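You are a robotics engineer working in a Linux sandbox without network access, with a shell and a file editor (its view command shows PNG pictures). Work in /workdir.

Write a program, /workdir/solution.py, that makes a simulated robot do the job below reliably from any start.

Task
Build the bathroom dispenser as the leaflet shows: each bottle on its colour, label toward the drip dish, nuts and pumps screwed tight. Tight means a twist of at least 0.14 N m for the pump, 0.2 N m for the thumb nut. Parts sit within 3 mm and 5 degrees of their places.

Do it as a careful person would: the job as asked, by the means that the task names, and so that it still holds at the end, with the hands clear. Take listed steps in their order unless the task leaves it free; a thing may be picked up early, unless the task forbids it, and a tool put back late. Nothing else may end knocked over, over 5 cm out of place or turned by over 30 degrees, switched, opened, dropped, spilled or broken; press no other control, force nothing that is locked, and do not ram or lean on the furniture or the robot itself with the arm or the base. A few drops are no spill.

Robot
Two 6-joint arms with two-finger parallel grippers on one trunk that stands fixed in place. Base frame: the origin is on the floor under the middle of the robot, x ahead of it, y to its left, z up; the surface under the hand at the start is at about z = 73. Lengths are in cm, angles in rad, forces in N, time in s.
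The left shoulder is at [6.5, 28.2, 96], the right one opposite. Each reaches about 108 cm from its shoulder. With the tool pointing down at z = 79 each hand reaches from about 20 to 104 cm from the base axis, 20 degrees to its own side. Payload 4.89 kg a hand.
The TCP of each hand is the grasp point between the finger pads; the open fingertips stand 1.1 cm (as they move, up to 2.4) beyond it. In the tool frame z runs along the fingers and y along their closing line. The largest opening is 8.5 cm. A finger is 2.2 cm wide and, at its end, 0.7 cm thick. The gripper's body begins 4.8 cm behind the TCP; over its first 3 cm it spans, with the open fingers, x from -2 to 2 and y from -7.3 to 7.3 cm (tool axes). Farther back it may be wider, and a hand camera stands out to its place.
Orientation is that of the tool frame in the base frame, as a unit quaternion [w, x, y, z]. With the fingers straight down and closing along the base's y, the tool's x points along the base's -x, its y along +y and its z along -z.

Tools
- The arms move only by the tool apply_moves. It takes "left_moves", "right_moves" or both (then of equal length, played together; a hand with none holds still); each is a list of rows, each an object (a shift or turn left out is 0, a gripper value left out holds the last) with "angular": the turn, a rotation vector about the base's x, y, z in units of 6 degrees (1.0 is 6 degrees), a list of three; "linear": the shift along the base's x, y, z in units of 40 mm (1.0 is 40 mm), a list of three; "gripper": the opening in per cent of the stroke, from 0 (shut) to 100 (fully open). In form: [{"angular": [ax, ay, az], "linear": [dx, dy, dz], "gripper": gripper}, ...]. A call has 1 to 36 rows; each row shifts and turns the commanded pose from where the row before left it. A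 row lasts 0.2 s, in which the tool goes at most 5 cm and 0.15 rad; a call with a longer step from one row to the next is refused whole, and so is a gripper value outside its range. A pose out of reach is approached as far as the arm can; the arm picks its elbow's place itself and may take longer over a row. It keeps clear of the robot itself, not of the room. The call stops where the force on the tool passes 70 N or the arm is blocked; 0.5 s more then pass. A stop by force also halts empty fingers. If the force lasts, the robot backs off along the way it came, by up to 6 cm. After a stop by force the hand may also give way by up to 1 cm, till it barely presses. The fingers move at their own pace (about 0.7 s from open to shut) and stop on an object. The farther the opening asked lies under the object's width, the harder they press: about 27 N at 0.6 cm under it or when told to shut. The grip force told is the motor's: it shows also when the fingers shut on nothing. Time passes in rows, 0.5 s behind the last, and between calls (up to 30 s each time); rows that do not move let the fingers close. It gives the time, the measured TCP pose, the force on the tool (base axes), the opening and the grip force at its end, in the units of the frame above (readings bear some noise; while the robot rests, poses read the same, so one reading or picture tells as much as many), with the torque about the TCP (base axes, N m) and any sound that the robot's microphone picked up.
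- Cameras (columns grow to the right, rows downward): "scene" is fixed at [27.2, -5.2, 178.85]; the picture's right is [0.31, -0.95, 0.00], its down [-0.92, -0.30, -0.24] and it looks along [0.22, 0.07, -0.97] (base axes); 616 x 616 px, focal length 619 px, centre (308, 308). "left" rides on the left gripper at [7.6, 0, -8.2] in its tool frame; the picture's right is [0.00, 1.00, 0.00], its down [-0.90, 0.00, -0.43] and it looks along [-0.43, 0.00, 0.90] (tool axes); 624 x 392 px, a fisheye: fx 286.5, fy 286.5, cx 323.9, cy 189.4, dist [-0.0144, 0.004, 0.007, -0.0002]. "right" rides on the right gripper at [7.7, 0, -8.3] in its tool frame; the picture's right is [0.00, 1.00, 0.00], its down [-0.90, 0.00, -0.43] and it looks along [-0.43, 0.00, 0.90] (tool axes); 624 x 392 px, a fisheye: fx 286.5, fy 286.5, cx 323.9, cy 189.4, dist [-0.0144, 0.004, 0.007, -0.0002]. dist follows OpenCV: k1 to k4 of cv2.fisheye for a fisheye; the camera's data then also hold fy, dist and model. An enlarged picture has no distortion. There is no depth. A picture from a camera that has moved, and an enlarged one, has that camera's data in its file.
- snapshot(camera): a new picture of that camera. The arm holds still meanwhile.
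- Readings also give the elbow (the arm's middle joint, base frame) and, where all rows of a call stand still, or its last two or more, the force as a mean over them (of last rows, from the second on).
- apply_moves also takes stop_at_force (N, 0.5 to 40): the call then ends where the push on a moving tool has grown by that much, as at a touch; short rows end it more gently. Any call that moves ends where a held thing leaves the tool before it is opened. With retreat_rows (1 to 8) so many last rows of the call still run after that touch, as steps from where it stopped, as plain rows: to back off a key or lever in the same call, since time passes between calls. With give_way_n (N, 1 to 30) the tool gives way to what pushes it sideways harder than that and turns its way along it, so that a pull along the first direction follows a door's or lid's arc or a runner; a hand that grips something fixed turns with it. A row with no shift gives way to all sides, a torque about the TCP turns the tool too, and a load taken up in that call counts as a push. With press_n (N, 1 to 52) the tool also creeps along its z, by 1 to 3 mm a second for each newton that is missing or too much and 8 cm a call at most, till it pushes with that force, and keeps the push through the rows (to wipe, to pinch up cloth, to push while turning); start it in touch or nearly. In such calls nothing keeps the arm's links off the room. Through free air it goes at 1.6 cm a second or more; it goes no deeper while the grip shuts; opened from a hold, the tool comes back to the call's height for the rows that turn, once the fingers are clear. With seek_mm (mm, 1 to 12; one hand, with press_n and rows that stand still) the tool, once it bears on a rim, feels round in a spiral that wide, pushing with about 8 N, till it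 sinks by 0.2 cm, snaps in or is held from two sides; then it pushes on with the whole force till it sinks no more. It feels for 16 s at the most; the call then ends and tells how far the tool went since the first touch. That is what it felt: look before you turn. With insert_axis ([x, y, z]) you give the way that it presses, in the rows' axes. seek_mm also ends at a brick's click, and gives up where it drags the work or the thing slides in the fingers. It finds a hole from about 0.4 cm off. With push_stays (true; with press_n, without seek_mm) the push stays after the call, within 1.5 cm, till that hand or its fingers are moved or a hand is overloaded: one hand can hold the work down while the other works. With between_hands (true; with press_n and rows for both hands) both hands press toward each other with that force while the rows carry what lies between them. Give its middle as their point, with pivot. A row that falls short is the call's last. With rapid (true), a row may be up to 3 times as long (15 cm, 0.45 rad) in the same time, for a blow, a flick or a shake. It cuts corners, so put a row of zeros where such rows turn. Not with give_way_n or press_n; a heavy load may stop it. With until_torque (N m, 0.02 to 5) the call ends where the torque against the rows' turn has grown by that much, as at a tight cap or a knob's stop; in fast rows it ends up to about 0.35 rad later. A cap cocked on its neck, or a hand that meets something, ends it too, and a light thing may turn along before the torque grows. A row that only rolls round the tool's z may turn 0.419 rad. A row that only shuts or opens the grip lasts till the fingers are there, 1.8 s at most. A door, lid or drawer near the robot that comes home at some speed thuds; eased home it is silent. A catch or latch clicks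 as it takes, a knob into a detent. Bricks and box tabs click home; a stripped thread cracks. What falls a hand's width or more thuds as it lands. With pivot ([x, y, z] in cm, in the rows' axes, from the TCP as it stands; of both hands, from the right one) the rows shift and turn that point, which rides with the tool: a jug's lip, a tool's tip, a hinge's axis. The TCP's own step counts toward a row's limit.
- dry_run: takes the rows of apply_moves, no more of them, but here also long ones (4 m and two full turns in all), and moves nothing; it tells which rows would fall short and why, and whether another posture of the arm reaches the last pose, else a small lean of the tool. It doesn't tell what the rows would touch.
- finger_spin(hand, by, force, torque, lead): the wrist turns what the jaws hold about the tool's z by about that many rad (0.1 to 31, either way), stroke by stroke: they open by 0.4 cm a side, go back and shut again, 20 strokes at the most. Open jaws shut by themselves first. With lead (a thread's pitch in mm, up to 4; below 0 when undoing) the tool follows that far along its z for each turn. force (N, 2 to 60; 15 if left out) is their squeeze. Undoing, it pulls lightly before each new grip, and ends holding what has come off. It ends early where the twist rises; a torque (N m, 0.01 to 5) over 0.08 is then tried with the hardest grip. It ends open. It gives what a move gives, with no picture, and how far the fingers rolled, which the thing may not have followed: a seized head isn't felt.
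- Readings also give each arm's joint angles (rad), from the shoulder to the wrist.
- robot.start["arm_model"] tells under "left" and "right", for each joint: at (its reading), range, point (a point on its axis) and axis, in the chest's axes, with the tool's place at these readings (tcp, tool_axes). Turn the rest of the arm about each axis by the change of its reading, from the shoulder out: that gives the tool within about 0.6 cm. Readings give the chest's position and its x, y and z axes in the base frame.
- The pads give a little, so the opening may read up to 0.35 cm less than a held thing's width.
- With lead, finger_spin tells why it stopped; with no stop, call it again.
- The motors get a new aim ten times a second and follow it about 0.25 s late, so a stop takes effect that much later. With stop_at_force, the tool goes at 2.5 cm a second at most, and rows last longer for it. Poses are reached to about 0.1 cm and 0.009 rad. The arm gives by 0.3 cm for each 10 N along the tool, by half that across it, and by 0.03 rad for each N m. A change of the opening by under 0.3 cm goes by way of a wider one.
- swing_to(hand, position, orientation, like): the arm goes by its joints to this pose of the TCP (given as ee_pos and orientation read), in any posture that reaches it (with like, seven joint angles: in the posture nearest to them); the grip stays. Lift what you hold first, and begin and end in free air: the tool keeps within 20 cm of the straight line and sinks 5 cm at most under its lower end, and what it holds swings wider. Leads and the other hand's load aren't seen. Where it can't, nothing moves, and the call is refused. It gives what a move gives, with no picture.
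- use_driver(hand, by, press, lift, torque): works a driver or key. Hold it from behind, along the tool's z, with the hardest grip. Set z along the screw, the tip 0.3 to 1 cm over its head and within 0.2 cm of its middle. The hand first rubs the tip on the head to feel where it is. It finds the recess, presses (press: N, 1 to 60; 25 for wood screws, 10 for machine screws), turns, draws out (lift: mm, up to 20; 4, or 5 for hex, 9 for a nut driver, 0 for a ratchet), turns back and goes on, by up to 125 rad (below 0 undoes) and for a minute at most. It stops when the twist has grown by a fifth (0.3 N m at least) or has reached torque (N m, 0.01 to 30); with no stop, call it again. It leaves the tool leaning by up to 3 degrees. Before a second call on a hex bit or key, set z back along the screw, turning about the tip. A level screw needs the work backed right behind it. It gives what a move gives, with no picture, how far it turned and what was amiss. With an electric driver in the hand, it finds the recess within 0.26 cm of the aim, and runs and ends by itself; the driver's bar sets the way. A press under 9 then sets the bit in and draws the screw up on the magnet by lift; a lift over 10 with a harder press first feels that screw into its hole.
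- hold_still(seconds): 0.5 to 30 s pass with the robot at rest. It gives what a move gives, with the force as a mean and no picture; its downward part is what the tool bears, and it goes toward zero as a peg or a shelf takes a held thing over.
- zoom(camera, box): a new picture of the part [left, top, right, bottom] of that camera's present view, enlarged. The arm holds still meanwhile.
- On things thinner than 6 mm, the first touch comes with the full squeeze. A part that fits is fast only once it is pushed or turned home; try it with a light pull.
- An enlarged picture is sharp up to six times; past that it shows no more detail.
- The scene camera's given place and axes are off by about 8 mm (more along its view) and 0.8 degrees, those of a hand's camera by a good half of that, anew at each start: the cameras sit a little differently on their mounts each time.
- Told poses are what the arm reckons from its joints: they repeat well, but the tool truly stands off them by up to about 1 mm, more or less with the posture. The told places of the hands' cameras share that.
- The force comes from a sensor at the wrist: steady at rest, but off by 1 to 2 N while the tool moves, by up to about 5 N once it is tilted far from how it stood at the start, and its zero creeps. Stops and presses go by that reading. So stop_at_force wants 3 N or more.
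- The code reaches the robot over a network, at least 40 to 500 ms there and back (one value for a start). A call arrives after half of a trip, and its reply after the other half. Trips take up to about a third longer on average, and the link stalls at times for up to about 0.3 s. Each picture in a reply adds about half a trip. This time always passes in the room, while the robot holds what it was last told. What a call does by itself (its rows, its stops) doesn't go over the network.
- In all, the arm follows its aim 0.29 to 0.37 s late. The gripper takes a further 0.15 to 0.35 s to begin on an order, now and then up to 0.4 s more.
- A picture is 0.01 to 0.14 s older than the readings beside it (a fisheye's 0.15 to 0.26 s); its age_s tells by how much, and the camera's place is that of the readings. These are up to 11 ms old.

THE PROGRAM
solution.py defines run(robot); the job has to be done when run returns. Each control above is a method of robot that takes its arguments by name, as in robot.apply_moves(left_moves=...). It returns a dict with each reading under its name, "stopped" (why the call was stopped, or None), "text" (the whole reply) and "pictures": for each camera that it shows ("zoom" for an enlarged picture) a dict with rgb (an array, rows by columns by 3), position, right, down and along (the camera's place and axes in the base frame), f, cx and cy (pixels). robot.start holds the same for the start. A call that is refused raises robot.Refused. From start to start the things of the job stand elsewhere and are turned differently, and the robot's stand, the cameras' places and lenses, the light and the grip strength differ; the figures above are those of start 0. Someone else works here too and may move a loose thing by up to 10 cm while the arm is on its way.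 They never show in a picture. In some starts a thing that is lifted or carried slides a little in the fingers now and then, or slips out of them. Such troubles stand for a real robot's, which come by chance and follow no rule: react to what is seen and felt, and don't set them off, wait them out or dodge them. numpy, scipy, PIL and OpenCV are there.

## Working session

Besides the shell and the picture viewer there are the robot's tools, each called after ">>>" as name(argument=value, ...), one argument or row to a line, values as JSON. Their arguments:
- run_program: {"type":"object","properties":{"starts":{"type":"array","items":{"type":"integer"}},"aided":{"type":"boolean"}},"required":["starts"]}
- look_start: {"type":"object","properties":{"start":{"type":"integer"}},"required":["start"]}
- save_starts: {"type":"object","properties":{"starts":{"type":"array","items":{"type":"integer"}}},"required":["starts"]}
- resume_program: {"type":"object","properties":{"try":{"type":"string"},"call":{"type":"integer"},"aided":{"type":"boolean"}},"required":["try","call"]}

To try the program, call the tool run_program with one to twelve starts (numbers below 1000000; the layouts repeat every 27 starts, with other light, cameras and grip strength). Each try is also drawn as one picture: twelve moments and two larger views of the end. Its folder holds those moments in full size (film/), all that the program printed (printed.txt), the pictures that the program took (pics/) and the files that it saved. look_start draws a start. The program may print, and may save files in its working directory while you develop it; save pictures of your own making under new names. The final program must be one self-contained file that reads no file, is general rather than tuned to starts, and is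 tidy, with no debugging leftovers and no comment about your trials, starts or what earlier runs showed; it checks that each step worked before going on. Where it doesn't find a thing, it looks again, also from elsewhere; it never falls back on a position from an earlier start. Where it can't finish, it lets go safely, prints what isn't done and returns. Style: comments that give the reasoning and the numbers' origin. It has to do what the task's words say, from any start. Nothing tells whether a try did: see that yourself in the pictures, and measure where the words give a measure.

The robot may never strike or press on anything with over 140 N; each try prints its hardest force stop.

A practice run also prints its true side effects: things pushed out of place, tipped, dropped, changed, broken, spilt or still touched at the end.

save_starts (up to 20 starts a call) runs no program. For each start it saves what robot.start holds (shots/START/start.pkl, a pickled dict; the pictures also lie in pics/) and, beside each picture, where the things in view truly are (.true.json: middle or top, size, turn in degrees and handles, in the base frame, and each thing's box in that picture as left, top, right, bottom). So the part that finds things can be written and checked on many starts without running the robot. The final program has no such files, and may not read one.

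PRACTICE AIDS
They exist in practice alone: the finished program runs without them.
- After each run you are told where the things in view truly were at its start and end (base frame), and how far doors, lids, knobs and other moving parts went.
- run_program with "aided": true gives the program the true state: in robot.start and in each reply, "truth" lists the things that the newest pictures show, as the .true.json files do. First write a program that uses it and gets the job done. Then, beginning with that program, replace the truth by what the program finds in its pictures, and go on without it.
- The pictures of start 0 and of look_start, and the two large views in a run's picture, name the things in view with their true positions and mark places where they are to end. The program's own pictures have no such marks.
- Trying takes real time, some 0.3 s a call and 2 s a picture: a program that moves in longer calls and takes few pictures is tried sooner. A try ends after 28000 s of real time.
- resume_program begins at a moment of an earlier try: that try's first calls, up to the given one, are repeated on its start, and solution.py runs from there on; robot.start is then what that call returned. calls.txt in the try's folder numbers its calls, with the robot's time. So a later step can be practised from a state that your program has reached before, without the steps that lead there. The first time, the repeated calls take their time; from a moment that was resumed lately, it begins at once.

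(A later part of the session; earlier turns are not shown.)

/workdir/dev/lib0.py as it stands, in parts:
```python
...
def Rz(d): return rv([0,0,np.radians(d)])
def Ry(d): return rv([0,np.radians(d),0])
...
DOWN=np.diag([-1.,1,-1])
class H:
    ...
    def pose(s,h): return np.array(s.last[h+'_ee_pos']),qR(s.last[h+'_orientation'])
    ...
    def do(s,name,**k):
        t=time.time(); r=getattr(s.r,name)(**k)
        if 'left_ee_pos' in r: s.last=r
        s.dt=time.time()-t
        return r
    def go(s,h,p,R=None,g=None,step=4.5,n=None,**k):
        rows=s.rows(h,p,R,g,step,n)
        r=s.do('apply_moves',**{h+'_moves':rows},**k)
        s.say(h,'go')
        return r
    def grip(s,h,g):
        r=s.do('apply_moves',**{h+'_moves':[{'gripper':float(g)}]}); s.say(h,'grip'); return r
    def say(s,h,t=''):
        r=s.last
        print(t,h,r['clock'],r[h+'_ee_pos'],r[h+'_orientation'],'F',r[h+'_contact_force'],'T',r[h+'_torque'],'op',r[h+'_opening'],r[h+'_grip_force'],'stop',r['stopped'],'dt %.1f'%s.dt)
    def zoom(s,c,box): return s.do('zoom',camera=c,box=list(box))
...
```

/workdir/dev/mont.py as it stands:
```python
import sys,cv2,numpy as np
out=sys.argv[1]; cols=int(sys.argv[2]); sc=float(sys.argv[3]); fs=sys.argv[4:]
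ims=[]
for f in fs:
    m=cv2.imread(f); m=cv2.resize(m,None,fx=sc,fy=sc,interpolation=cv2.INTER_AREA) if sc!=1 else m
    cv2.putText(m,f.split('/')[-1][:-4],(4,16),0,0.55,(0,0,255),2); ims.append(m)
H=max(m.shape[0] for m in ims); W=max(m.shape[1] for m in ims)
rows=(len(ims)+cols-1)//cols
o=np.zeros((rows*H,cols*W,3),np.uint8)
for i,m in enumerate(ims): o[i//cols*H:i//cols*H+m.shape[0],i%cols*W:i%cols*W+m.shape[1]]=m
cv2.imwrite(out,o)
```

>>> resume_program(
  try="007_start0",
  call=20,
  aided=true,
)

```text
start 0: the program ran to its end; ended at 54 s after 12 calls; force stops 0; side effects: none; picture: runs/008_start0/film.png
truly, at the start (base frame, cm): shampoo bottle middle [54.9, 32.6, 79.4], turned -21.0 degrees; conditioner bottle middle [68.4, 6.9, 79.4], turned 16.0 degrees; shower gel bottle middle [43.1, 34.4, 79.4], turned -117.0 degrees; teak sleeve middle [60.0, -14.5, 79.0], turned 90.0 degrees; teak sleeve middle [66.9, -14.5, 79.0], turned 90.0 degrees; drip dish middle [53.1, 25.1, 73.9], turned 178.0 degrees; lock bar middle [42.0, 6.0, 74.6], turned -90.0 degrees; thumb nut middle [41.3, -15.5, 74.0], turned -67.0 degrees; thumb nut middle [57.6, -19.7, 74.0], turned 17.0 degrees; pump middle [68.8, -21.5, 74.4], turned 16.0 degrees; pump middle [72.5, -23.2, 75.1], turned 113.0 degrees; pump middle [67.9, -5.8, 75.1], turned -148.0 degrees; flask handle middle [53.5, 53.8, 78.8], turned -90.0 degrees; block battery middle [58.5, -41.5, 73.9], turned -90.0 degrees; fuse middle [67.5, -41.5, 74.1], turned -90.0 degrees; dispenser base middle [56.0, 6.0, 80.2], turned -90.0 degrees
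truly, at the end (base frame, cm): shampoo bottle middle [54.9, 32.6, 79.4], turned -21.0 degrees; conditioner bottle middle [58.6, 6.0, 81.4], turned -90.0 degrees; shower gel bottle middle [43.1, 34.4, 79.4], turned -117.0 degrees; teak sleeve middle [60.0, -14.5, 79.0], turned 90.0 degrees; teak sleeve middle [66.9, -14.5, 79.0], turned 90.0 degrees; drip dish middle [53.1, 25.1, 73.9], turned 178.0 degrees; lock bar middle [42.0, 6.0, 74.6], turned -90.0 degrees; thumb nut middle [41.3, -15.5, 74.0], turned -67.0 degrees; thumb nut middle [57.6, -19.7, 74.0], turned 17.0 degrees; pump middle [68.8, -21.5, 74.4], turned 16.0 degrees; pump middle [72.5, -23.2, 75.1], turned 113.0 degrees; pump middle [59.4, 5.7, 84.7], turned 70.0 degrees; dispenser base middle [56.0, 6.0, 80.2], turned -90.0 degrees; flask handle middle [53.5, 53.8, 78.8], turned -90.0 degrees; leaflet middle [87.9, 1.9, 86.3], turned -82.0 degrees; steel lid middle [43.0, 54.5, 75.3], turned -90.0 degrees
[-2.51508935e-06 -4.35626253e-06  9.99992865e-01]
go right 41.8 [58.23, 5.22, 99.14] [-0.229, 0.769, 0.445, 0.398] F [0.7, -1.8, 0.2] T [0.1, 0.19, 0.2] op 3.25 27.0 stop None dt 7.6
    conditioner bottle [58.6, 6.0, 81.4] -90.0 0
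    pump [59.4, 5.7, 96.1] 70.0 0
go right 46.4 [58.19, 5.27, 89.85] [-0.231, 0.77, 0.44, 0.4] F [0.4, -1.3, 0.1] T [0.05, 0.16, 0.15] op 3.25 27.0 stop None dt 8.3
    conditioner bottle [58.6, 6.0, 81.4] -90.0 0
    pump [59.4, 5.7, 86.8] 70.0 1
go right 48.5 [58.18, 5.28, 87.75] [-0.23, 0.768, 0.446, 0.399] F [0.8, -0.7, 1.2] T [0.08, 0.16, 0.22] op 3.25 26.7 stop stopped in row 1 (right hand): the force on the tool changed by as much as was asked; the commanded pose now lies on the row's line, as far along as the tool got dt 2.9
    conditioner bottle [58.6, 6.0, 81.4] -90.0 0
    pump [59.4, 5.7, 84.7] 70.0 0
clock: 48.5
left_ee_pos: [50.06, 40.01, 109.91]
left_orientation: [0.0, 0.004, 1.0, -0.003]
left_contact_force: [-0.5, -0.3, -0.7]
left_torque: [0.03, -0.07, 0.01]
left_opening: 6.36
left_grip_force: 
    conditioner bottle [58.6, 6.0, 81.4] -90.0 0
    pump [59.4, 5.7, 84.7] 70.0 0
grip right 49.9 [58.19, 5.28, 87.75] [-0.229, 0.768, 0.446, 0.398] F [0.4, -1.6, 0.4] T [0.08, 0.17, 0.17] op 5.16 0.0 stop None dt 1.5
go right 51.0 [54.92, -0.3, 92.29] [-0.229, 0.768, 0.446, 0.399] F [0.6, -1.2, 0.0] T [0.08, 0.17, 0.16] op 5.16 0.0 stop None dt 1.1
    conditioner bottle [58.6, 6.0, 81.4] -90.0 0
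    pump [59.4, 5.7, 84.7] 70.0 0
go right 53.5 [58.6, 5.93, 100.06] [0.001, 0.867, 0.498, 0.0] F [0.2, -0.4, 0.2] T [0.05, 0.03, -0.01] op 5.16 0.1 stop None dt 2.5
    conditioner bottle [58.6, 6.0, 81.4] -90.0 0
    pump [59.4, 5.7, 84.7] 70.0 0
```

```bash
cd /workdir; P=runs/008_start0/pics; F=($P/*zoom.png); G=(runs/007_start0/pics/*zoom.png); python3 dev/mont.py dev/v.png 4 0.7 ${G[@]:0:3} ${F[@]}; tail -3 runs/008_start0/calls.txt
```

```text
30 51.1 s zoom
31 53.5 s apply_moves
32 53.6 s zoom
```

View /workdir/dev/v.png

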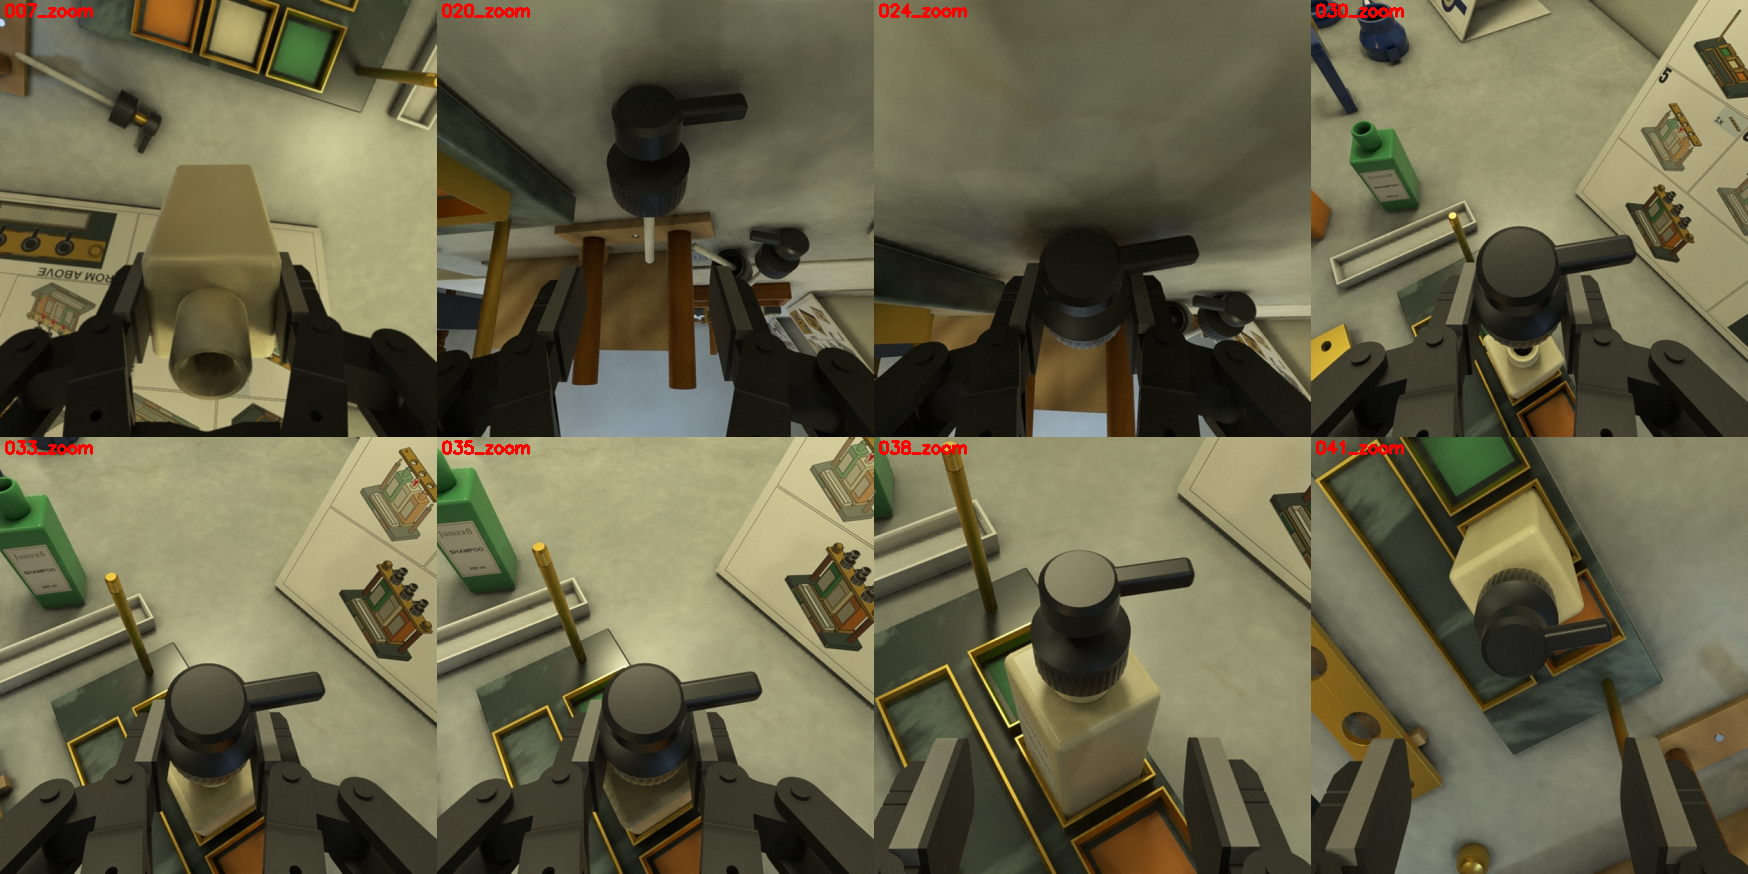

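```bash
cd /workdir; cat > dev/e4.py <<'E'
def tr(h):
    for t in h.last.get('truth',[]):
        if t['name']=='conditioner bottle' and t['yaw']!=-90 or t['name']=='pump' and t['centre'][1]>-10: print('   ',t['name'],t['centre'],t['yaw'],t['tilt'])
def run(robot):
    h=H(robot); h.do('hold_still',seconds=.5)
    h.go('right',[58.6,6,100],Rz(0)@DOWN)
    h.go('right',[58.6,6,100],Rz(160)@DOWN)
    print(h.last['right_joint angles'])
    h.go('right',[58.6,6,89.4],None,stop_at_force=5)
    h.grip('right',0); tr(h)
    for i in range(10):
        r=h.do('apply_moves',right_moves=[{'angular':[0,0,-1]}]*5,press_n=3,until_torque=.25); h.say('right'); tr(h)
        print([l for l in r['text'].split('\n') if not l.startswith(('left','right_','chest','clock'))])
        if r['stopped']: break
    h.zoom('right',[224,90,424,290])
E
cat dev/lib0.py dev/e4.py > solution.py
```

```text
(no output)
```

>>> resume_program(
  try="008_start0",
  call=32,
  aided=true,
)

```text
start 0: the program ran to its end; ended at 88 s after 16 calls; force stops 0; side effects: disp pump2 is still touched; picture: runs/009_start0/film.png
truly, at the start (base frame, cm): shampoo bottle middle [54.9, 32.6, 79.4], turned -21.0 degrees; conditioner bottle middle [68.4, 6.9, 79.4], turned 16.0 degrees; shower gel bottle middle [43.1, 34.4, 79.4], turned -117.0 degrees; teak sleeve middle [60.0, -14.5, 79.0], turned 90.0 degrees; teak sleeve middle [66.9, -14.5, 79.0], turned 90.0 degrees; drip dish middle [53.1, 25.1, 73.9], turned 178.0 degrees; lock bar middle [42.0, 6.0, 74.6], turned -90.0 degrees; thumb nut middle [41.3, -15.5, 74.0], turned -67.0 degrees; thumb nut middle [57.6, -19.7, 74.0], turned 17.0 degrees; pump middle [68.8, -21.5, 74.4], turned 16.0 degrees; pump middle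 [72.5, -23.2, 75.1], turned 113.0 degrees; pump middle [67.9, -5.8, 75.1], turned -148.0 degrees; flask handle middle [53.5, 53.8, 78.8], turned -90.0 degrees; block battery middle [58.5, -41.5, 73.9], turned -90.0 degrees; fuse middle [67.5, -41.5, 74.1], turned -90.0 degrees; dispenser base middle [56.0, 6.0, 80.2], turned -90.0 degrees
truly, at the end (base frame, cm): shampoo bottle middle [54.9, 32.6, 79.4], turned -21.0 degrees; conditioner bottle middle [58.6, 6.0, 81.4], turned -92.0 degrees; shower gel bottle middle [43.1, 34.4, 79.4], turned -117.0 degrees; teak sleeve middle [60.0, -14.5, 79.0], turned 90.0 degrees; teak sleeve middle [66.9, -14.5, 79.0], turned 90.0 degrees; drip dish middle [53.1, 25.1, 73.9], turned 178.0 degrees; lock bar middle [42.0, 6.0, 74.6], turned -90.0 degrees; thumb nut middle [41.3, -15.5, 74.0], turned -67.0 degrees; thumb nut middle [57.6, -19.7, 74.0], turned 17.0 degrees; pump middle [68.8, -21.5, 74.4], turned 16.0 degrees; pump middle [72.5, -23.2, 75.1], turned 113.0 degrees; pump middle [59.3, 6.6, 84.4], turned 130.0 degrees; dispenser base middle [56.0, 6.0, 80.2], turned -90.0 degrees; leaflet middle [87.9, 1.9, 86.3], turned -82.0 degrees; flask handle middle [53.5, 53.8, 78.8], turned -90.0 degrees; steel lid middle [43.0, 54.5, 75.3], turned -90.0 degrees
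, -0.001] F [0.2, -0.3, 0.9] T [0.03, 0.02, 0.03] op 3.28 26.8 stop None dt 4.2
    conditioner bottle [58.6, 6.0, 81.4] -91.0 0
    pump [58.7, 5.2, 84.6] 10.0 0
["right joints allow a turn about the tool's z of: [4.189, -1.745]"]
 right 75.3 [58.53, 5.97, 89.33] [0.0, -0.573, 0.82, 0.001] F [-0.3, -0.2, 2.9] T [0.01, 0.02, 0.03] op 3.28 26.7 stop None dt 4.4
    conditioner bottle [58.6, 6.0, 81.4] -91.0 0
    pump [58.3, 5.2, 84.6] -20.0 0
["right joints allow a turn about the tool's z of: [3.665, -2.269]"]
 right 77.0 [58.54, 5.99, 89.3] [-0.001, -0.341, 0.94, 0.0] F [-1.0, -0.5, 3.1] T [0.04, -0.05, 0.03] op 3.28 27.3 stop None dt 3.5
    conditioner bottle [58.6, 6.0, 81.4] -91.0 0
    pump [57.9, 5.5, 84.6] -50.0 0
["right joints allow a turn about the tool's z of: [3.142, -2.793]"]
 right 78.7 [58.53, 6.0, 89.27] [0.0, -0.085, 0.996, 0.0] F [-0.8, 0.1, 2.6] T [-0.03, -0.01, 0.02] op 3.28 27.0 stop None dt 3.0
    conditioner bottle [58.6, 6.0, 81.4] -91.0 0
    pump [57.7, 5.9, 84.6] -80.0 0
["right joints allow a turn about the tool's z of: [2.618, -3.316]"]
 right 80.5 [58.52, 6.03, 89.25] [0.001, 0.175, 0.985, 0.0] F [-0.5, -0.1, 3.2] T [0.01, -0.02, 0.03] op 3.28 26.6 stop None dt 3.5
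    conditioner bottle [58.6, 6.0, 81.4] -91.0 0
    pump [57.8, 6.3, 84.5] -110.0 0
["right joints allow a turn about the tool's z of: [2.094, -3.84]"]
 right 82.2 [58.56, 6.04, 89.23] [0.001, 0.425, 0.905, 0.0] F [0.1, 0.0, 3.1] T [0.02, 0.05, 0.03] op 3.28 26.6 stop None dt 4.2
    conditioner bottle [58.6, 6.0, 81.4] -91.0 0
    pump [58.0, 6.7, 84.5] -140.0 0
["right joints allow a turn about the tool's z of: [1.571, -4.363]"]
 right 83.9 [58.6, 6.03, 89.21] [0.001, 0.644, 0.765, 0.0] F [0.4, 0.3, 3.3] T [-0.01, 0.05, 0.03] op 3.28 27.0 stop None dt 3.5
    conditioner bottle [58.6, 6.0, 81.4] -92.0 0
    pump [58.4, 6.9, 84.5] -170.0 0
["right joints allow a turn about the tool's z of: [1.047, -4.887]"]
 right 85.6 [58.59, 6.02, 89.17] [0.001, 0.819, 0.574, 0.0] F [0.8, 0.2, 0.6] T [0.01, 0.04, 0.03] op 3.28 26.9 stop None dt 3.1
    conditioner bottle [58.6, 6.0, 81.4] -92.0 0
    pump [58.9, 6.8, 84.5] 160.0 0
["right joints allow a turn about the tool's z of: [0.524, -5.411]"]
 right 87.4 [58.61, 6.01, 89.15] [0.001, 0.94, 0.34, -0.001] F [0.2, -0.2, 3.2] T [-0.01, 0.03, 0.03] op 3.28 26.9 stop None dt 4.7
    conditioner bottle [58.6, 6.0, 81.4] -92.0 0
    pump [59.3, 6.6, 84.4] 130.0 0
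["right joints allow a turn about the tool's z of: [0.0, -5.934]"]
```

```bash
cd /workdir; cut -c1-330 runs/009*/printed.txt | head -14
```

```text
go right 58.4 [58.61, 5.93, 99.93] [0.0, -0.002, 1.0, -0.002] F [0.0, -0.1, 0.5] T [0.02, -0.01, -0.01] op 5.16 0.1 stop None dt 2.6
go right 63.1 [58.62, 5.93, 99.92] [0.001, 0.984, -0.176, -0.001] F [-0.1, -0.4, 0.5] T [0.06, -0.02, 0.0] op 5.16 0.0 stop None dt 3.2
[0.55, 0.536, 0.0, 1.251, 1.784, 1.571, -2.238]
go right 68.1 [58.58, 6.0, 89.38] [0.002, 0.984, -0.177, -0.001] F [-0.1, -0.2, 0.4] T [0.02, -0.01, 0.0] op 5.12 0.1 stop None dt 4.0
grip right 70.1 [58.57, 6.0, 89.41] [0.001, 0.985, -0.174, -0.001] F [-0.2, 0.1, 0.9] T [0.0, -0.04, -0.01] op 3.28 26.7 stop None dt 2.2
    pump [59.4, 5.7, 84.7] 70.0 0
 right 71.8 [58.57, 5.98, 89.38] [0.002, 0.906, -0.423, -0.001] F [-0.4, -0.7, 3.1] T [0.03, -0.01, 0.03] op 3.28 26.8 stop None dt 3.4
    conditioner bottle [58.6, 6.0, 81.4] -91.0 0
    pump [59.1, 5.4, 84.7] 40.0 0
["right joints allow a turn about the tool's z of: [4.712, -1.222]"]
 right 73.5 [58.55, 5.97, 89.36] [0.001, 0.766, -0.643, -0.001] F [0.2, -0.3, 0.9] T [0.03, 0.02, 0.03] op 3.28 26.8 stop None dt 4.2
    conditioner bottle [58.6, 6.0, 81.4] -91.0 0
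    pump [58.7, 5.2, 84.6] 10.0 0
["right joints allow a turn about the tool's z of: [4.189, -1.745]"]
```

```bash
cd /workdir; cat > dev/e4.py <<'E'
def tr(h):
    for t in h.last.get('truth',[]):
        if t['name']=='conditioner bottle' and t['yaw']!=-92 or t['name']=='pump' and t['centre'][1]>-10: print('   ',t['name'],t['centre'],t['yaw'],t['tilt'])
def run(robot):
    h=H(robot); h.do('hold_still',seconds=.5)
    for k in range(6):
        z=h.pose('right')[0][2]
        h.grip('right',55)
        h.do('apply_moves',right_moves=[{'linear':[0,0,1]}]+[{'angular':[0,0,3]}]*10+[{'linear':[0,0,-1]}])
        h.grip('right',0); tr(h)
        r=h.do('apply_moves',right_moves=[{'angular':[0,0,-1],'linear':[0,0,-.3/60/4]}]*30,until_torque=.2); h.say('right'); tr(h)
        if r['stopped']: break
    print(r['text'])
    h.zoom('right',[224,90,424,290])
    for k in range(4):
        r=h.do('apply_moves',right_moves=[{'angular':[0,0,-.2]}]*5,until_torque=.1); h.say('right'); tr(h)
E
cat dev/lib0.py dev/e4.py > solution.py
```

```text
(no output)
```

>>> resume_program(
  try="009_start0",
  call=48,
  aided=true,
)

```text
start 0: the program ran to its end; ended at 111 s after 10 calls; force stops 0; side effects: disp pump2 is still touched; picture: runs/010_start0/film.png
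truly, at the start (base frame, cm): shampoo bottle middle [54.9, 32.6, 79.4], turned -21.0 degrees; conditioner bottle middle [68.4, 6.9, 79.4], turned 16.0 degrees; shower gel bottle middle [43.1, 34.4, 79.4], turned -117.0 degrees; teak sleeve middle [60.0, -14.5, 79.0], turned 90.0 degrees; teak sleeve middle [66.9, -14.5, 79.0], turned 90.0 degrees; drip dish middle [53.1, 25.1, 73.9], turned 178.0 degrees; lock bar middle [42.0, 6.0, 74.6], turned -90.0 degrees; thumb nut middle [41.3, -15.5, 74.0], turned -67.0 degrees; thumb nut middle [57.6, -19.7, 74.0], turned 17.0 degrees; pump middle [68.8, -21.5, 74.4], turned 16.0 degrees; pump middle [72.5, -23.2, 75.1], turned 113.0 degrees; pump middle [67.9, -5.8, 75.1], turned -148.0 degrees; flask handle middle [53.5, 53.8, 78.8], turned -90.0 degrees; block battery middle [58.5, -41.5, 73.9], turned -90.0 degrees; fuse middle [67.5, -41.5, 74.1], turned -90.0 degrees; dispenser base middle [56.0, 6.0, 80.2], turned -90.0 degrees
truly, at the end (base frame, cm): shampoo bottle middle [54.9, 32.6, 79.4], turned -21.0 degrees; conditioner bottle middle [58.5, 6.1, 81.4], turned -90.0 degrees; shower gel bottle middle [43.1, 34.4, 79.4], turned -117.0 degrees; teak sleeve middle [60.0, -14.5, 79.0], turned 90.0 degrees; teak sleeve middle [66.9, -14.5, 79.0], turned 90.0 degrees; drip dish middle [53.1, 25.1, 73.9], turned 178.0 degrees; lock bar middle [42.0, 6.0, 74.6], turned -90.0 degrees; thumb nut middle [41.3, -15.5, 74.0], turned -67.0 degrees; thumb nut middle [57.6, -19.7, 74.0], turned 17.0 degrees; pump middle [68.8, -21.5, 74.4], turned 16.0 degrees; pump middle [72.5, -23.2, 75.1], turned 113.0 degrees; pump middle [59.2, 5.5, 84.4], turned 50.0 degrees; dispenser base middle [56.0, 6.0, 80.2], turned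 -90.0 degrees; leaflet middle [87.9, 1.9, 86.3], turned -82.0 degrees; flask handle middle [53.5, 53.8, 78.8], turned -90.0 degrees; steel lid middle [43.0, 54.5, 75.3], turned -90.0 degrees
grip right 89.9 [58.62, 6.01, 89.03] [0.001, 0.941, 0.34, -0.001] F [0.0, 0.0, 0.4] T [-0.01, 0.0, 0.0] op 4.72 0.1 stop None dt 1.8
grip right 98.8 [58.63, 6.01, 89.37] [0.0, -0.342, 0.94, 0.0] F [1.2, -0.2, 8.0] T [0.09, -0.01, -0.01] op 7.36 1.9 stop None dt 7.3
    conditioner bottle [58.5, 6.0, 81.4] -90.0 1
    pump [58.1, 6.8, 84.5] -161.0 1
 right 104.2 [58.64, 5.97, 89.23] [0.001, 0.729, 0.685, 0.001] F [0.6, -1.0, 5.5] T [-0.01, -0.01, 0.02] op 5.55 4.0 stop stopped in row 25 (right hand): the held thing left the tool; the commanded pose is now the measured one dt 8.2
    conditioner bottle [58.5, 6.1, 81.4] -90.0 1
    pump [59.2, 5.8, 84.4] 71.0 1
clock: 104.2
left_ee_pos: [50.04, 40.0, 109.94]
left_orientation: [0.0, 0.004, 1.0, -0.003]
left_contact_force: [-0.3, -0.3, -0.3]
left_torque: [0.03, -0.04, 0.02]
left_opening: 6.36
left_grip_force: 0.0
left_joint angles: [-0.267, -0.166, 0.0, 1.833, 1.667, 1.566, -0.272]
left_elbow: [-0.59, 39.48, 137.9]
right_ee_pos: [58.64, 5.97, 89.23]
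right_orientation: [0.001, 0.729, 0.685, 0.001]
right_contact_force: [0.6, -1.0, 5.5]
right_torque: [-0.01, -0.01, 0.02]
right_opening: 5.55
right_grip_force: 4.0
right_joint angles: [0.55, 0.62, 0.0, 1.405, 2.026, 1.573, 2.185]
right_elbow: [26.69, -28.5, 130.59]
right joints allow a turn about the tool's z of: [0.873, -5.236]
chest position: [0.01, -0.0, 96.01]
chest axes: [[1.0, 0.0, 0.0001], [0.0, 1.0, 0.0001], [-0.0001, -0.0001, 1.0]]
stopped in row 25 (right hand): the held thing left the tool; the commanded pose is now the measured one
 right 106.0 [58.66, 6.02, 89.23] [-0.002, 0.762, 0.648, -0.002] F [0.6, -1.5, 5.8] T [0.01, 0.17, 0.02] op 5.36 5.3 stop None dt 2.4
    conditioner bottle [58.5, 6.1, 81.4] -90.0 1
    pump [59.3, 5.7, 84.4] 66.0 1
 right 107.8 [58.62, 5.95, 89.21] [-0.002, 0.796, 0.605, 0.0] F [0.4, -1.3, 5.2] T [0.07, 0.07, 0.01] op 5.32 4.8 stop None dt 2.9
    conditioner bottle [58.5, 6.1, 81.4] -90.0 1
    pump [59.2, 5.6, 84.4] 60.0 1
 right 109.5 [58.67, 5.99, 89.19] [-0.001, 0.826, 0.564, -0.001] F [0.5, -1.6, 5.3] T [0.07, 0.09, 0.02] op 5.32 4.5 stop None dt 2.4
    conditioner bottle [58.5, 6.1, 81.4] -90.0 0
    pump [59.2, 5.6, 84.4] 55.0 0
 right 111.2 [58.64, 6.01, 89.15] [0.0, 0.855, 0.519, -0.001] F [0.8, -1.4, 5.4] T [0.07, 0.09, 0.02] op 5.32 4.1 stop None dt 2.3
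    conditioner bottle [58.5, 6.1, 81.4] -90.0 1
    pump [59.2, 5.5, 84.4] 50.0 1
```

```bash
cd /workdir; cut -c1-330 runs/010*/printed.txt | grep -v -E '^(left_|chest|right_elb|right_joint)' | head -40
```

```text
grip right 89.9 [58.62, 6.01, 89.03] [0.001, 0.941, 0.34, -0.001] F [0.0, 0.0, 0.4] T [-0.01, 0.0, 0.0] op 4.72 0.1 stop None dt 1.8
grip right 98.8 [58.63, 6.01, 89.37] [0.0, -0.342, 0.94, 0.0] F [1.2, -0.2, 8.0] T [0.09, -0.01, -0.01] op 7.36 1.9 stop None dt 7.3
    conditioner bottle [58.5, 6.0, 81.4] -90.0 1
    pump [58.1, 6.8, 84.5] -161.0 1
 right 104.2 [58.64, 5.97, 89.23] [0.001, 0.729, 0.685, 0.001] F [0.6, -1.0, 5.5] T [-0.01, -0.01, 0.02] op 5.55 4.0 stop stopped in row 25 (right hand): the held thing left the tool; the commanded pose is now the measured one dt 8.2
    conditioner bottle [58.5, 6.1, 81.4] -90.0 1
    pump [59.2, 5.8, 84.4] 71.0 1
clock: 104.2
right_ee_pos: [58.64, 5.97, 89.23]
right_orientation: [0.001, 0.729, 0.685, 0.001]
right_contact_force: [0.6, -1.0, 5.5]
right_torque: [-0.01, -0.01, 0.02]
right_opening: 5.55
right_grip_force: 4.0
right joints allow a turn about the tool's z of: [0.873, -5.236]
stopped in row 25 (right hand): the held thing left the tool; the commanded pose is now the measured one
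 right 106.0 [58.66, 6.02, 89.23] [-0.002, 0.762, 0.648, -0.002] F [0.6, -1.5, 5.8] T [0.01, 0.17, 0.02] op 5.36 5.3 stop None dt 2.4
    conditioner bottle [58.5, 6.1, 81.4] -90.0 1
    pump [59.3, 5.7, 84.4] 66.0 1
 right 107.8 [58.62, 5.95, 89.21] [-0.002, 0.796, 0.605, 0.0] F [0.4, -1.3, 5.2] T [0.07, 0.07, 0.01] op 5.32 4.8 stop None dt 2.9
    conditioner bottle [58.5, 6.1, 81.4] -90.0 1
    pump [59.2, 5.6, 84.4] 60.0 1
 right 109.5 [58.67, 5.99, 89.19] [-0.001, 0.826, 0.564, -0.001] F [0.5, -1.6, 5.3] T [0.07, 0.09, 0.02] op 5.32 4.5 stop None dt 2.4
    conditioner bottle [58.5, 6.1, 81.4] -90.0 0
    pump [59.2, 5.6, 84.4] 55.0 0
 right 111.2 [58.64, 6.01, 89.15] [0.0, 0.855, 0.519, -0.001] F [0.8, -1.4, 5.4] T [0.07, 0.09, 0.02] op 5.32 4.1 stop None dt 2.3
    conditioner bottle [58.5, 6.1, 81.4] -90.0 1
    pump [59.2, 5.5, 84.4] 50.0 1
```

```bash
cd /workdir; sed -i "s/\[{'linear':\[0,0,1\]}\]+/[{'linear':[0,0,.8]}]*2+[{}]*2+/; s/+\[{'linear':\[0,0,-1\]}\]/+[{}]*2+[{'linear':[0,0,-.8]}]*2/; s/    print(r\['text'\])//" dev/e4.py; cat dev/lib0.py dev/e4.py > solution.py
```

```text
(no output)
```

>>> resume_program(
  try="009_start0",
  call=48,
  aided=true,
)

```text
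start 0: the program ran to its end; ended at 119 s after 14 calls; force stops 0; side effects: disp pump2 is still touched; picture: runs/011_start0/film.png
truly, at the start (base frame, cm): shampoo bottle middle [54.9, 32.6, 79.4], turned -21.0 degrees; conditioner bottle middle [68.4, 6.9, 79.4], turned 16.0 degrees; shower gel bottle middle [43.1, 34.4, 79.4], turned -117.0 degrees; teak sleeve middle [60.0, -14.5, 79.0], turned 90.0 degrees; teak sleeve middle [66.9, -14.5, 79.0], turned 90.0 degrees; drip dish middle [53.1, 25.1, 73.9], turned 178.0 degrees; lock bar middle [42.0, 6.0, 74.6], turned -90.0 degrees; thumb nut middle [41.3, -15.5, 74.0], turned -67.0 degrees; thumb nut middle [57.6, -19.7, 74.0], turned 17.0 degrees; pump middle [68.8, -21.5, 74.4], turned 16.0 degrees; pump middle [72.5, -23.2, 75.1], turned 113.0 degrees; pump middle [67.9, -5.8, 75.1], turned -148.0 degrees; flask handle middle [53.5, 53.8, 78.8], turned -90.0 degrees; block battery middle [58.5, -41.5, 73.9], turned -90.0 degrees; fuse middle [67.5, -41.5, 74.1], turned -90.0 degrees; dispenser base middle [56.0, 6.0, 80.2], turned -90.0 degrees
truly, at the end (base frame, cm): shampoo bottle middle [54.9, 32.6, 79.4], turned -21.0 degrees; conditioner bottle middle [58.6, 6.0, 81.4], turned -91.0 degrees; shower gel bottle middle [43.1, 34.4, 79.4], turned -117.0 degrees; teak sleeve middle [60.0, -14.5, 79.0], turned 90.0 degrees; teak sleeve middle [66.9, -14.5, 79.0], turned 90.0 degrees; drip dish middle [53.1, 25.1, 73.9], turned 178.0 degrees; lock bar middle [42.0, 6.0, 74.6], turned -90.0 degrees; thumb nut middle [41.3, -15.5, 74.0], turned -67.0 degrees; thumb nut middle [57.6, -19.7, 74.0], turned 17.0 degrees; pump middle [68.8, -21.5, 74.4], turned 16.0 degrees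; pump middle [72.5, -23.2, 75.1], turned 113.0 degrees; pump middle [57.8, 6.3, 84.2], turned -108.0 degrees; dispenser base middle [56.0, 6.0, 80.2], turned -90.0 degrees; leaflet middle [87.9, 1.9, 86.3], turned -82.0 degrees; flask handle middle [53.5, 53.8, 78.8], turned -90.0 degrees; steel lid middle [43.0, 54.5, 75.3], turned -90.0 degrees
grip right 89.9 [58.61, 6.0, 89.02] [0.001, 0.941, 0.34, -0.001] F [0.2, 0.1, 0.4] T [-0.02, 0.02, 0.0] op 4.72 0.1 stop None dt 2.1
grip right 96.2 [58.53, 5.99, 89.05] [0.0, -0.341, 0.94, -0.001] F [0.2, -0.7, 0.5] T [0.03, -0.03, 0.0] op 3.28 26.6 stop None dt 3.6
    conditioner bottle [58.6, 6.0, 81.4] -91.0 0
    pump [59.3, 6.6, 84.4] 130.0 0
 right 102.9 [58.61, 6.0, 88.9] [0.002, 0.94, 0.341, 0.001] F [-0.2, -0.5, 5.6] T [0.02, 0.06, 0.02] op 3.28 26.7 stop None dt 13.9
    pump [57.9, 5.4, 84.3] -50.0 0
grip right 104.9 [58.61, 5.99, 88.9] [0.002, 0.94, 0.341, 0.001] F [0.0, 0.0, 0.3] T [0.0, 0.0, -0.01] op 4.72 0.0 stop None dt 4.1
grip right 111.2 [58.55, 5.98, 88.73] [0.0, -0.34, 0.94, -0.001] F [0.4, -0.7, 0.7] T [0.05, 0.0, 0.0] op 3.28 27.1 stop None dt 3.9
    conditioner bottle [58.6, 6.0, 81.4] -91.0 0
    pump [57.9, 5.4, 84.3] -50.0 0
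 right 114.0 [58.57, 5.97, 88.68] [0.0, 0.12, 0.993, 0.0] F [-0.2, -0.4, 1.1] T [0.06, -0.02, -0.04] op 3.28 26.6 stop stopped in row 10 (right hand): the torque grew by the amount asked; the commanded pose is now the measured one dt 6.9
    conditioner bottle [58.6, 6.0, 81.4] -90.0 0
    pump [57.7, 6.2, 84.2] -104.0 0
 right 115.5 [58.57, 5.97, 88.68] [0.0, 0.141, 0.99, 0.0] F [0.3, -0.4, 0.4] T [0.05, 0.06, -0.02] op 3.28 26.4 stop stopped in row 5 (right hand): the torque grew by the amount asked; the commanded pose is now the measured one dt 3.5
    conditioner bottle [58.6, 6.0, 81.4] -91.0 0
    pump [57.8, 6.2, 84.2] -106.0 0
 right 116.6 [58.57, 5.97, 88.68] [0.0, 0.148, 0.989, 0.0] F [0.1, -0.2, 0.4] T [0.02, 0.02, -0.04] op 3.28 27.6 stop stopped in row 3 (right hand): the torque grew by the amount asked; the commanded pose is now the measured one dt 3.5
    conditioner bottle [58.6, 6.0, 81.4] -91.0 0
    pump [57.8, 6.2, 84.2] -107.0 0
 right 117.7 [58.57, 5.97, 88.68] [0.0, 0.156, 0.988, 0.0] F [-0.1, 0.0, 0.5] T [-0.01, -0.02, -0.03] op 3.28 26.6 stop stopped in row 3 (right hand): the torque grew by the amount asked; the commanded pose is now the measured one dt 2.7
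    conditioner bottle [58.6, 6.0, 81.4] -91.0 0
    pump [57.8, 6.3, 84.2] -108.0 0
 right 118.8 [58.57, 5.97, 88.68] [0.0, 0.162, 0.987, 0.0] F [0.0, -0.2, 0.4] T [0.03, 0.01, -0.04] op 3.28 26.7 stop stopped in row 3 (right hand): the torque grew by the amount asked; the commanded pose is now the measured one dt 2.6
    conditioner bottle [58.6, 6.0, 81.4] -91.0 0
    pump [57.8, 6.3, 84.2] -108.0 0
```

```bash
cd /workdir; sed -n 33,38p runs/009*/calls.txt; cat > dev/e4.py <<'E'
def tr(h):
    for t in h.last.get('truth',[]):
        if t['name']=='pump' and t['centre'][1]>-10: print('   ',t['name'],t['centre'],t['yaw'],t['tilt'],[b['yaw'] for b in h.last['truth'] if b['name']=='conditioner bottle'])
def run(robot):
    h=H(robot); h.do('hold_still',seconds=.5);tr(h)
    h.do('apply_moves',right_moves=[{'linear':[0,0,.4]}]+[{}]*2+[{'angular':[0,0,-3]}]*5+[{}]*2);tr(h)
    h.do('apply_moves',right_moves=[{'linear':[0,0,-.1]}]*5,stop_at_force=4);tr(h)
    n=35
    for k in range(6):
        r=h.do('apply_moves',right_moves=[{'angular':[0,0,-1],'linear':[0,0,-.3/60/4]}]*n,until_torque=.08); h.say('right'); tr(h)
        if r['stopped']: break
        n=30
        h.grip('right',55)
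        h.do('apply_moves',right_moves=[{'linear':[0,0,.8]}]*2+[{}]*2+[{'angular':[0,0,3]}]*10+[{}]*2+[{'linear':[0,0,-.8]}]*2)
        h.grip('right',0)
    for k in range(14):
        r=h.do('apply_moves',right_moves=[{'angular':[0,0,-.25]}]+[{}]*2); p,R=h.pose('right'); print('yaw %.1f'%np.degrees(np.arctan2(-R[1,0],-R[0,0])),r['right_torque'],[l for l in r['text'].split('\n') if not l.startswith(('left','right','chest','clock'))],end=''); tr(h)
E
cat dev/lib0.py dev/e4.py > solution.py
```

```text
33 54.7 s hold_still
34 58.4 s apply_moves
35 63.1 s apply_moves
36 68.1 s apply_moves
37 70.1 s apply_moves
38 71.8 s apply_moves
```

>>> resume_program(
  try="009_start0",
  call=37,
  aided=true,
)

```text
start 0: the program ran to its end; ended at 131 s after 26 calls; force stops 0; side effects: disp pump2 is still touched; picture: runs/012_start0/film.png
truly, at the start (base frame, cm): shampoo bottle middle [54.9, 32.6, 79.4], turned -21.0 degrees; conditioner bottle middle [68.4, 6.9, 79.4], turned 16.0 degrees; shower gel bottle middle [43.1, 34.4, 79.4], turned -117.0 degrees; teak sleeve middle [60.0, -14.5, 79.0], turned 90.0 degrees; teak sleeve middle [66.9, -14.5, 79.0], turned 90.0 degrees; drip dish middle [53.1, 25.1, 73.9], turned 178.0 degrees; lock bar middle [42.0, 6.0, 74.6], turned -90.0 degrees; thumb nut middle [41.3, -15.5, 74.0], turned -67.0 degrees; thumb nut middle [57.6, -19.7, 74.0], turned 17.0 degrees; pump middle [68.8, -21.5, 74.4], turned 16.0 degrees; pump middle [72.5, -23.2, 75.1], turned 113.0 degrees; pump middle [67.9, -5.8, 75.1], turned -148.0 degrees; flask handle middle [53.5, 53.8, 78.8], turned -90.0 degrees; block battery middle [58.5, -41.5, 73.9], turned -90.0 degrees; fuse middle [67.5, -41.5, 74.1], turned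 -90.0 degrees; dispenser base middle [56.0, 6.0, 80.2], turned -90.0 degrees
truly, at the end (base frame, cm): shampoo bottle middle [54.9, 32.6, 79.4], turned -21.0 degrees; conditioner bottle middle [58.6, 6.0, 81.4], turned 178.0 degrees; shower gel bottle middle [43.1, 34.4, 79.4], turned -117.0 degrees; teak sleeve middle [60.0, -14.5, 79.0], turned 90.0 degrees; teak sleeve middle [66.9, -14.5, 79.0], turned 90.0 degrees; drip dish middle [53.1, 25.1, 73.9], turned 178.0 degrees; lock bar middle [42.0, 6.0, 74.6], turned -90.0 degrees; thumb nut middle [41.3, -15.5, 74.0], turned -67.0 degrees; thumb nut middle [57.6, -19.7, 74.0], turned 17.0 degrees; pump middle [68.8, -21.5, 74.4], turned 16.0 degrees; pump middle [72.5, -23.2, 75.1], turned 113.0 degrees; pump middle [58.9, 6.8, 84.2], turned 159.0 degrees; dispenser base middle [56.0, 6.0, 80.2], turned -90.0 degrees; leaflet middle [87.9, 1.9, 86.3], turned -82.0 degrees; flask handle middle [53.5, 53.8, 78.8], turned -90.0 degrees; steel lid middle [43.0, 54.5, 75.3], turned -90.0 degrees
    pump [59.4, 5.7, 84.7] 70.0 0 [-90.0]
    pump [58.3, 5.2, 86.3] -20.0 0 [-180.0]
    pump [58.3, 5.2, 84.7] -20.0 0 [-180.0]
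 right 84.6 [58.61, 5.99, 89.21] [0.001, 0.94, 0.34, 0.001] F [-0.1, -0.2, 2.8] T [0.0, -0.02, 0.02] op 3.28 26.7 stop None dt 23.2
    pump [59.3, 6.6, 84.5] 130.0 0 [178.0]
grip right 86.4 [58.6, 5.99, 89.22] [0.001, 0.94, 0.34, 0.001] F [0.1, -0.1, 0.3] T [0.01, 0.02, -0.01] op 4.72 0.0 stop None dt 4.0
grip right 92.7 [58.6, 5.99, 89.03] [0.001, -0.34, 0.941, 0.001] F [0.0, -0.4, 0.4] T [0.0, -0.03, 0.0] op 3.28 26.5 stop None dt 3.2
 right 99.4 [58.58, 5.97, 88.87] [0.002, 0.94, 0.341, 0.001] F [-0.4, -0.3, 3.2] T [0.04, 0.01, 0.02] op 3.28 27.0 stop None dt 14.2
    pump [57.9, 5.4, 84.4] -50.0 0 [178.0]
grip right 100.8 [58.58, 5.94, 88.79] [0.002, 0.94, 0.341, 0.001] F [0.1, -0.3, 0.2] T [0.04, 0.03, -0.01] op 4.72 0.0 stop None dt 3.0
grip right 106.4 [58.62, 5.98, 88.73] [-0.001, -0.34, 0.941, 0.0] F [0.2, -0.1, 0.4] T [0.02, 0.01, 0.0] op 3.28 26.8 stop None dt 2.7
 right 112.5 [58.61, 5.95, 88.61] [0.001, 0.719, 0.695, 0.001] F [-0.3, -0.6, 1.1] T [0.03, -0.03, -0.15] op 3.28 26.7 stop stopped in row 24 (right hand): the torque grew by the amount asked; the commanded pose is now the measured one dt 16.2
    pump [58.6, 6.9, 84.2] 179.0 0 [-178.0]
yaw -92.6 [0.06, 0.01, 0.01] []    pump [58.6, 6.9, 84.2] 178.0 0 [-179.0]
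yaw -94.1 [0.04, 0.04, 0.02] []    pump [58.7, 6.9, 84.2] 176.0 0 [179.0]
yaw -95.5 [0.03, -0.02, 0.13] []    pump [58.7, 6.9, 84.2] 175.0 0 [178.0]
yaw -97.0 [0.06, 0.02, 0.13] []    pump [58.7, 6.9, 84.2] 174.0 0 [178.0]
yaw -98.3 [0.03, 0.0, 0.15] []    pump [58.7, 6.9, 84.2] 172.0 0 [178.0]
yaw -99.9 [0.02, -0.02, 0.18] []    pump [58.7, 6.9, 84.2] 171.0 0 [178.0]
yaw -101.3 [0.05, 0.02, 0.19] []    pump [58.8, 6.9, 84.2] 169.0 0 [178.0]
yaw -103.1 [0.04, -0.01, 0.2] []    pump [58.8, 6.9, 84.2] 168.0 0 [178.0]
yaw -104.2 [0.01, 0.01, 0.21] []    pump [58.8, 6.9, 84.2] 166.0 0 [178.0]
yaw -105.8 [0.05, 0.01, 0.24] []    pump [58.8, 6.8, 84.2] 165.0 0 [178.0]
yaw -107.5 [0.03, 0.0, 0.24] []    pump [58.9, 6.8, 84.2] 163.0 0 [178.0]
yaw -108.6 [0.05, 0.02, 0.24] []    pump [58.9, 6.8, 84.2] 162.0 0 [178.0]
yaw -110.3 [0.02, -0.02, 0.24] []    pump [58.9, 6.8, 84.2] 160.0 0 [178.0]
yaw -112.0 [0.02, -0.01, 0.26] []    pump [58.9, 6.8, 84.2] 159.0 0 [178.0]
```

```bash
cd /workdir; cut -c1-200 runs/012*/printed.txt | head -8
```

```text
    pump [59.4, 5.7, 84.7] 70.0 0 [-90.0]
    pump [58.3, 5.2, 86.3] -20.0 0 [-180.0]
    pump [58.3, 5.2, 84.7] -20.0 0 [-180.0]
 right 84.6 [58.61, 5.99, 89.21] [0.001, 0.94, 0.34, 0.001] F [-0.1, -0.2, 2.8] T [0.0, -0.02, 0.02] op 3.28 26.7 stop None dt 23.2
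    pump [59.3, 6.6, 84.5] 130.0 0 [178.0]
grip right 86.4 [58.6, 5.99, 89.22] [0.001, 0.94, 0.34, 0.001] F [0.1, -0.1, 0.3] T [0.01, 0.02, -0.01] op 4.72 0.0 stop None dt 4.0
grip right 92.7 [58.6, 5.99, 89.03] [0.001, -0.34, 0.941, 0.001] F [0.0, -0.4, 0.4] T [0.0, -0.03, 0.0] op 3.28 26.5 stop None dt 3.2
 right 99.4 [58.58, 5.97, 88.87] [0.002, 0.94, 0.341, 0.001] F [-0.4, -0.3, 3.2] T [0.04, 0.01, 0.02] op 3.28 27.0 stop None dt 14.2
```

```bash
cd /workdir; sed -n 20,24p runs/008*/calls.txt; cat > dev/e4.py <<'E'
def tr(h):
    for t in h.last.get('truth',[]):
        if t['name']=='pump' and t['centre'][1]>-10: print('   ',t['name'],t['centre'],t['yaw'],t['tilt'],[b['yaw'] for b in h.last['truth'] if b['name']=='conditioner bottle'])
def run(robot):
    h=H(robot); h.do('hold_still',seconds=.5);tr(h)
    ah=np.array([.8173,0,-.5762]); ch=np.array([.424,0,.724])
    R2=Rz(-180)@Ry(np.degrees(np.arccos(-ah[2])))@DOWN
    h.go('right',np.array([58.6,6,87.8+.9+10.5])-R2@ch,R2); print(h.last['right_joint angles'])
    h.go('right',np.array([58.6,6,87.8+.9+.5])-R2@ch,R2);tr(h)
    r=h.go('right',np.array([58.6,6,87.8+.9-1.5])-R2@ch,R2,stop_at_force=5);tr(h)
    h.grip('right',60)
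    p,R=h.pose('right')
    h.go('right',p-8*R[:,2],R)
    h.go('right',[58.6,6,97],Rz(100)@DOWN) if 0 else None
    h.go('right',[58.6,6,97],Rz(-80)@DOWN)
    h.go('right',[58.6,6,97],Rz(10)@DOWN)
    h.go('right',[58.6,6,97],Rz(100)@DOWN)
    h.go('right',[58.6,6,89.4]);h.grip('right',0);tr(h)
    n=40
    for k in range(6):
        for j in range(2):
            r=h.do('apply_moves',right_moves=[{'angular':[0,0,-2],'linear':[0,0,-.3/30/4]}]*(n//4),until_torque=.06); h.say('right'); tr(h)
            if r['stopped']: break
        if r['stopped']: break
        n=32 if k else 28
        h.grip('right',55)
        h.do('apply_moves',right_moves=[{'linear':[0,0,.8]}]*2+[{}]*2+[{'angular':[0,0,3]}]*10+[{}]*2+[{'linear':[0,0,-.8]}]*2)
        h.grip('right',0)
    for k in range(14):
        r=h.do('apply_moves',right_moves=[{'angular':[0,0,-.5]}]+[{}]*2); p,R=h.pose('right'); print('yaw %.1f'%np.degrees(np.arctan2(-R[1,0],-R[0,0])),r['right_torque'],[l for l in r['text'].split('\n') if not l.startswith(('left','right','chest','clock'))],end=''); tr(h)
E
cat dev/lib0.py dev/e4.py > solution.py
```

```text
20 37.4 s apply_moves
21 38.5 s hold_still
22 41.8 s apply_moves
23 41.9 s zoom
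24 46.4 s apply_moves
```

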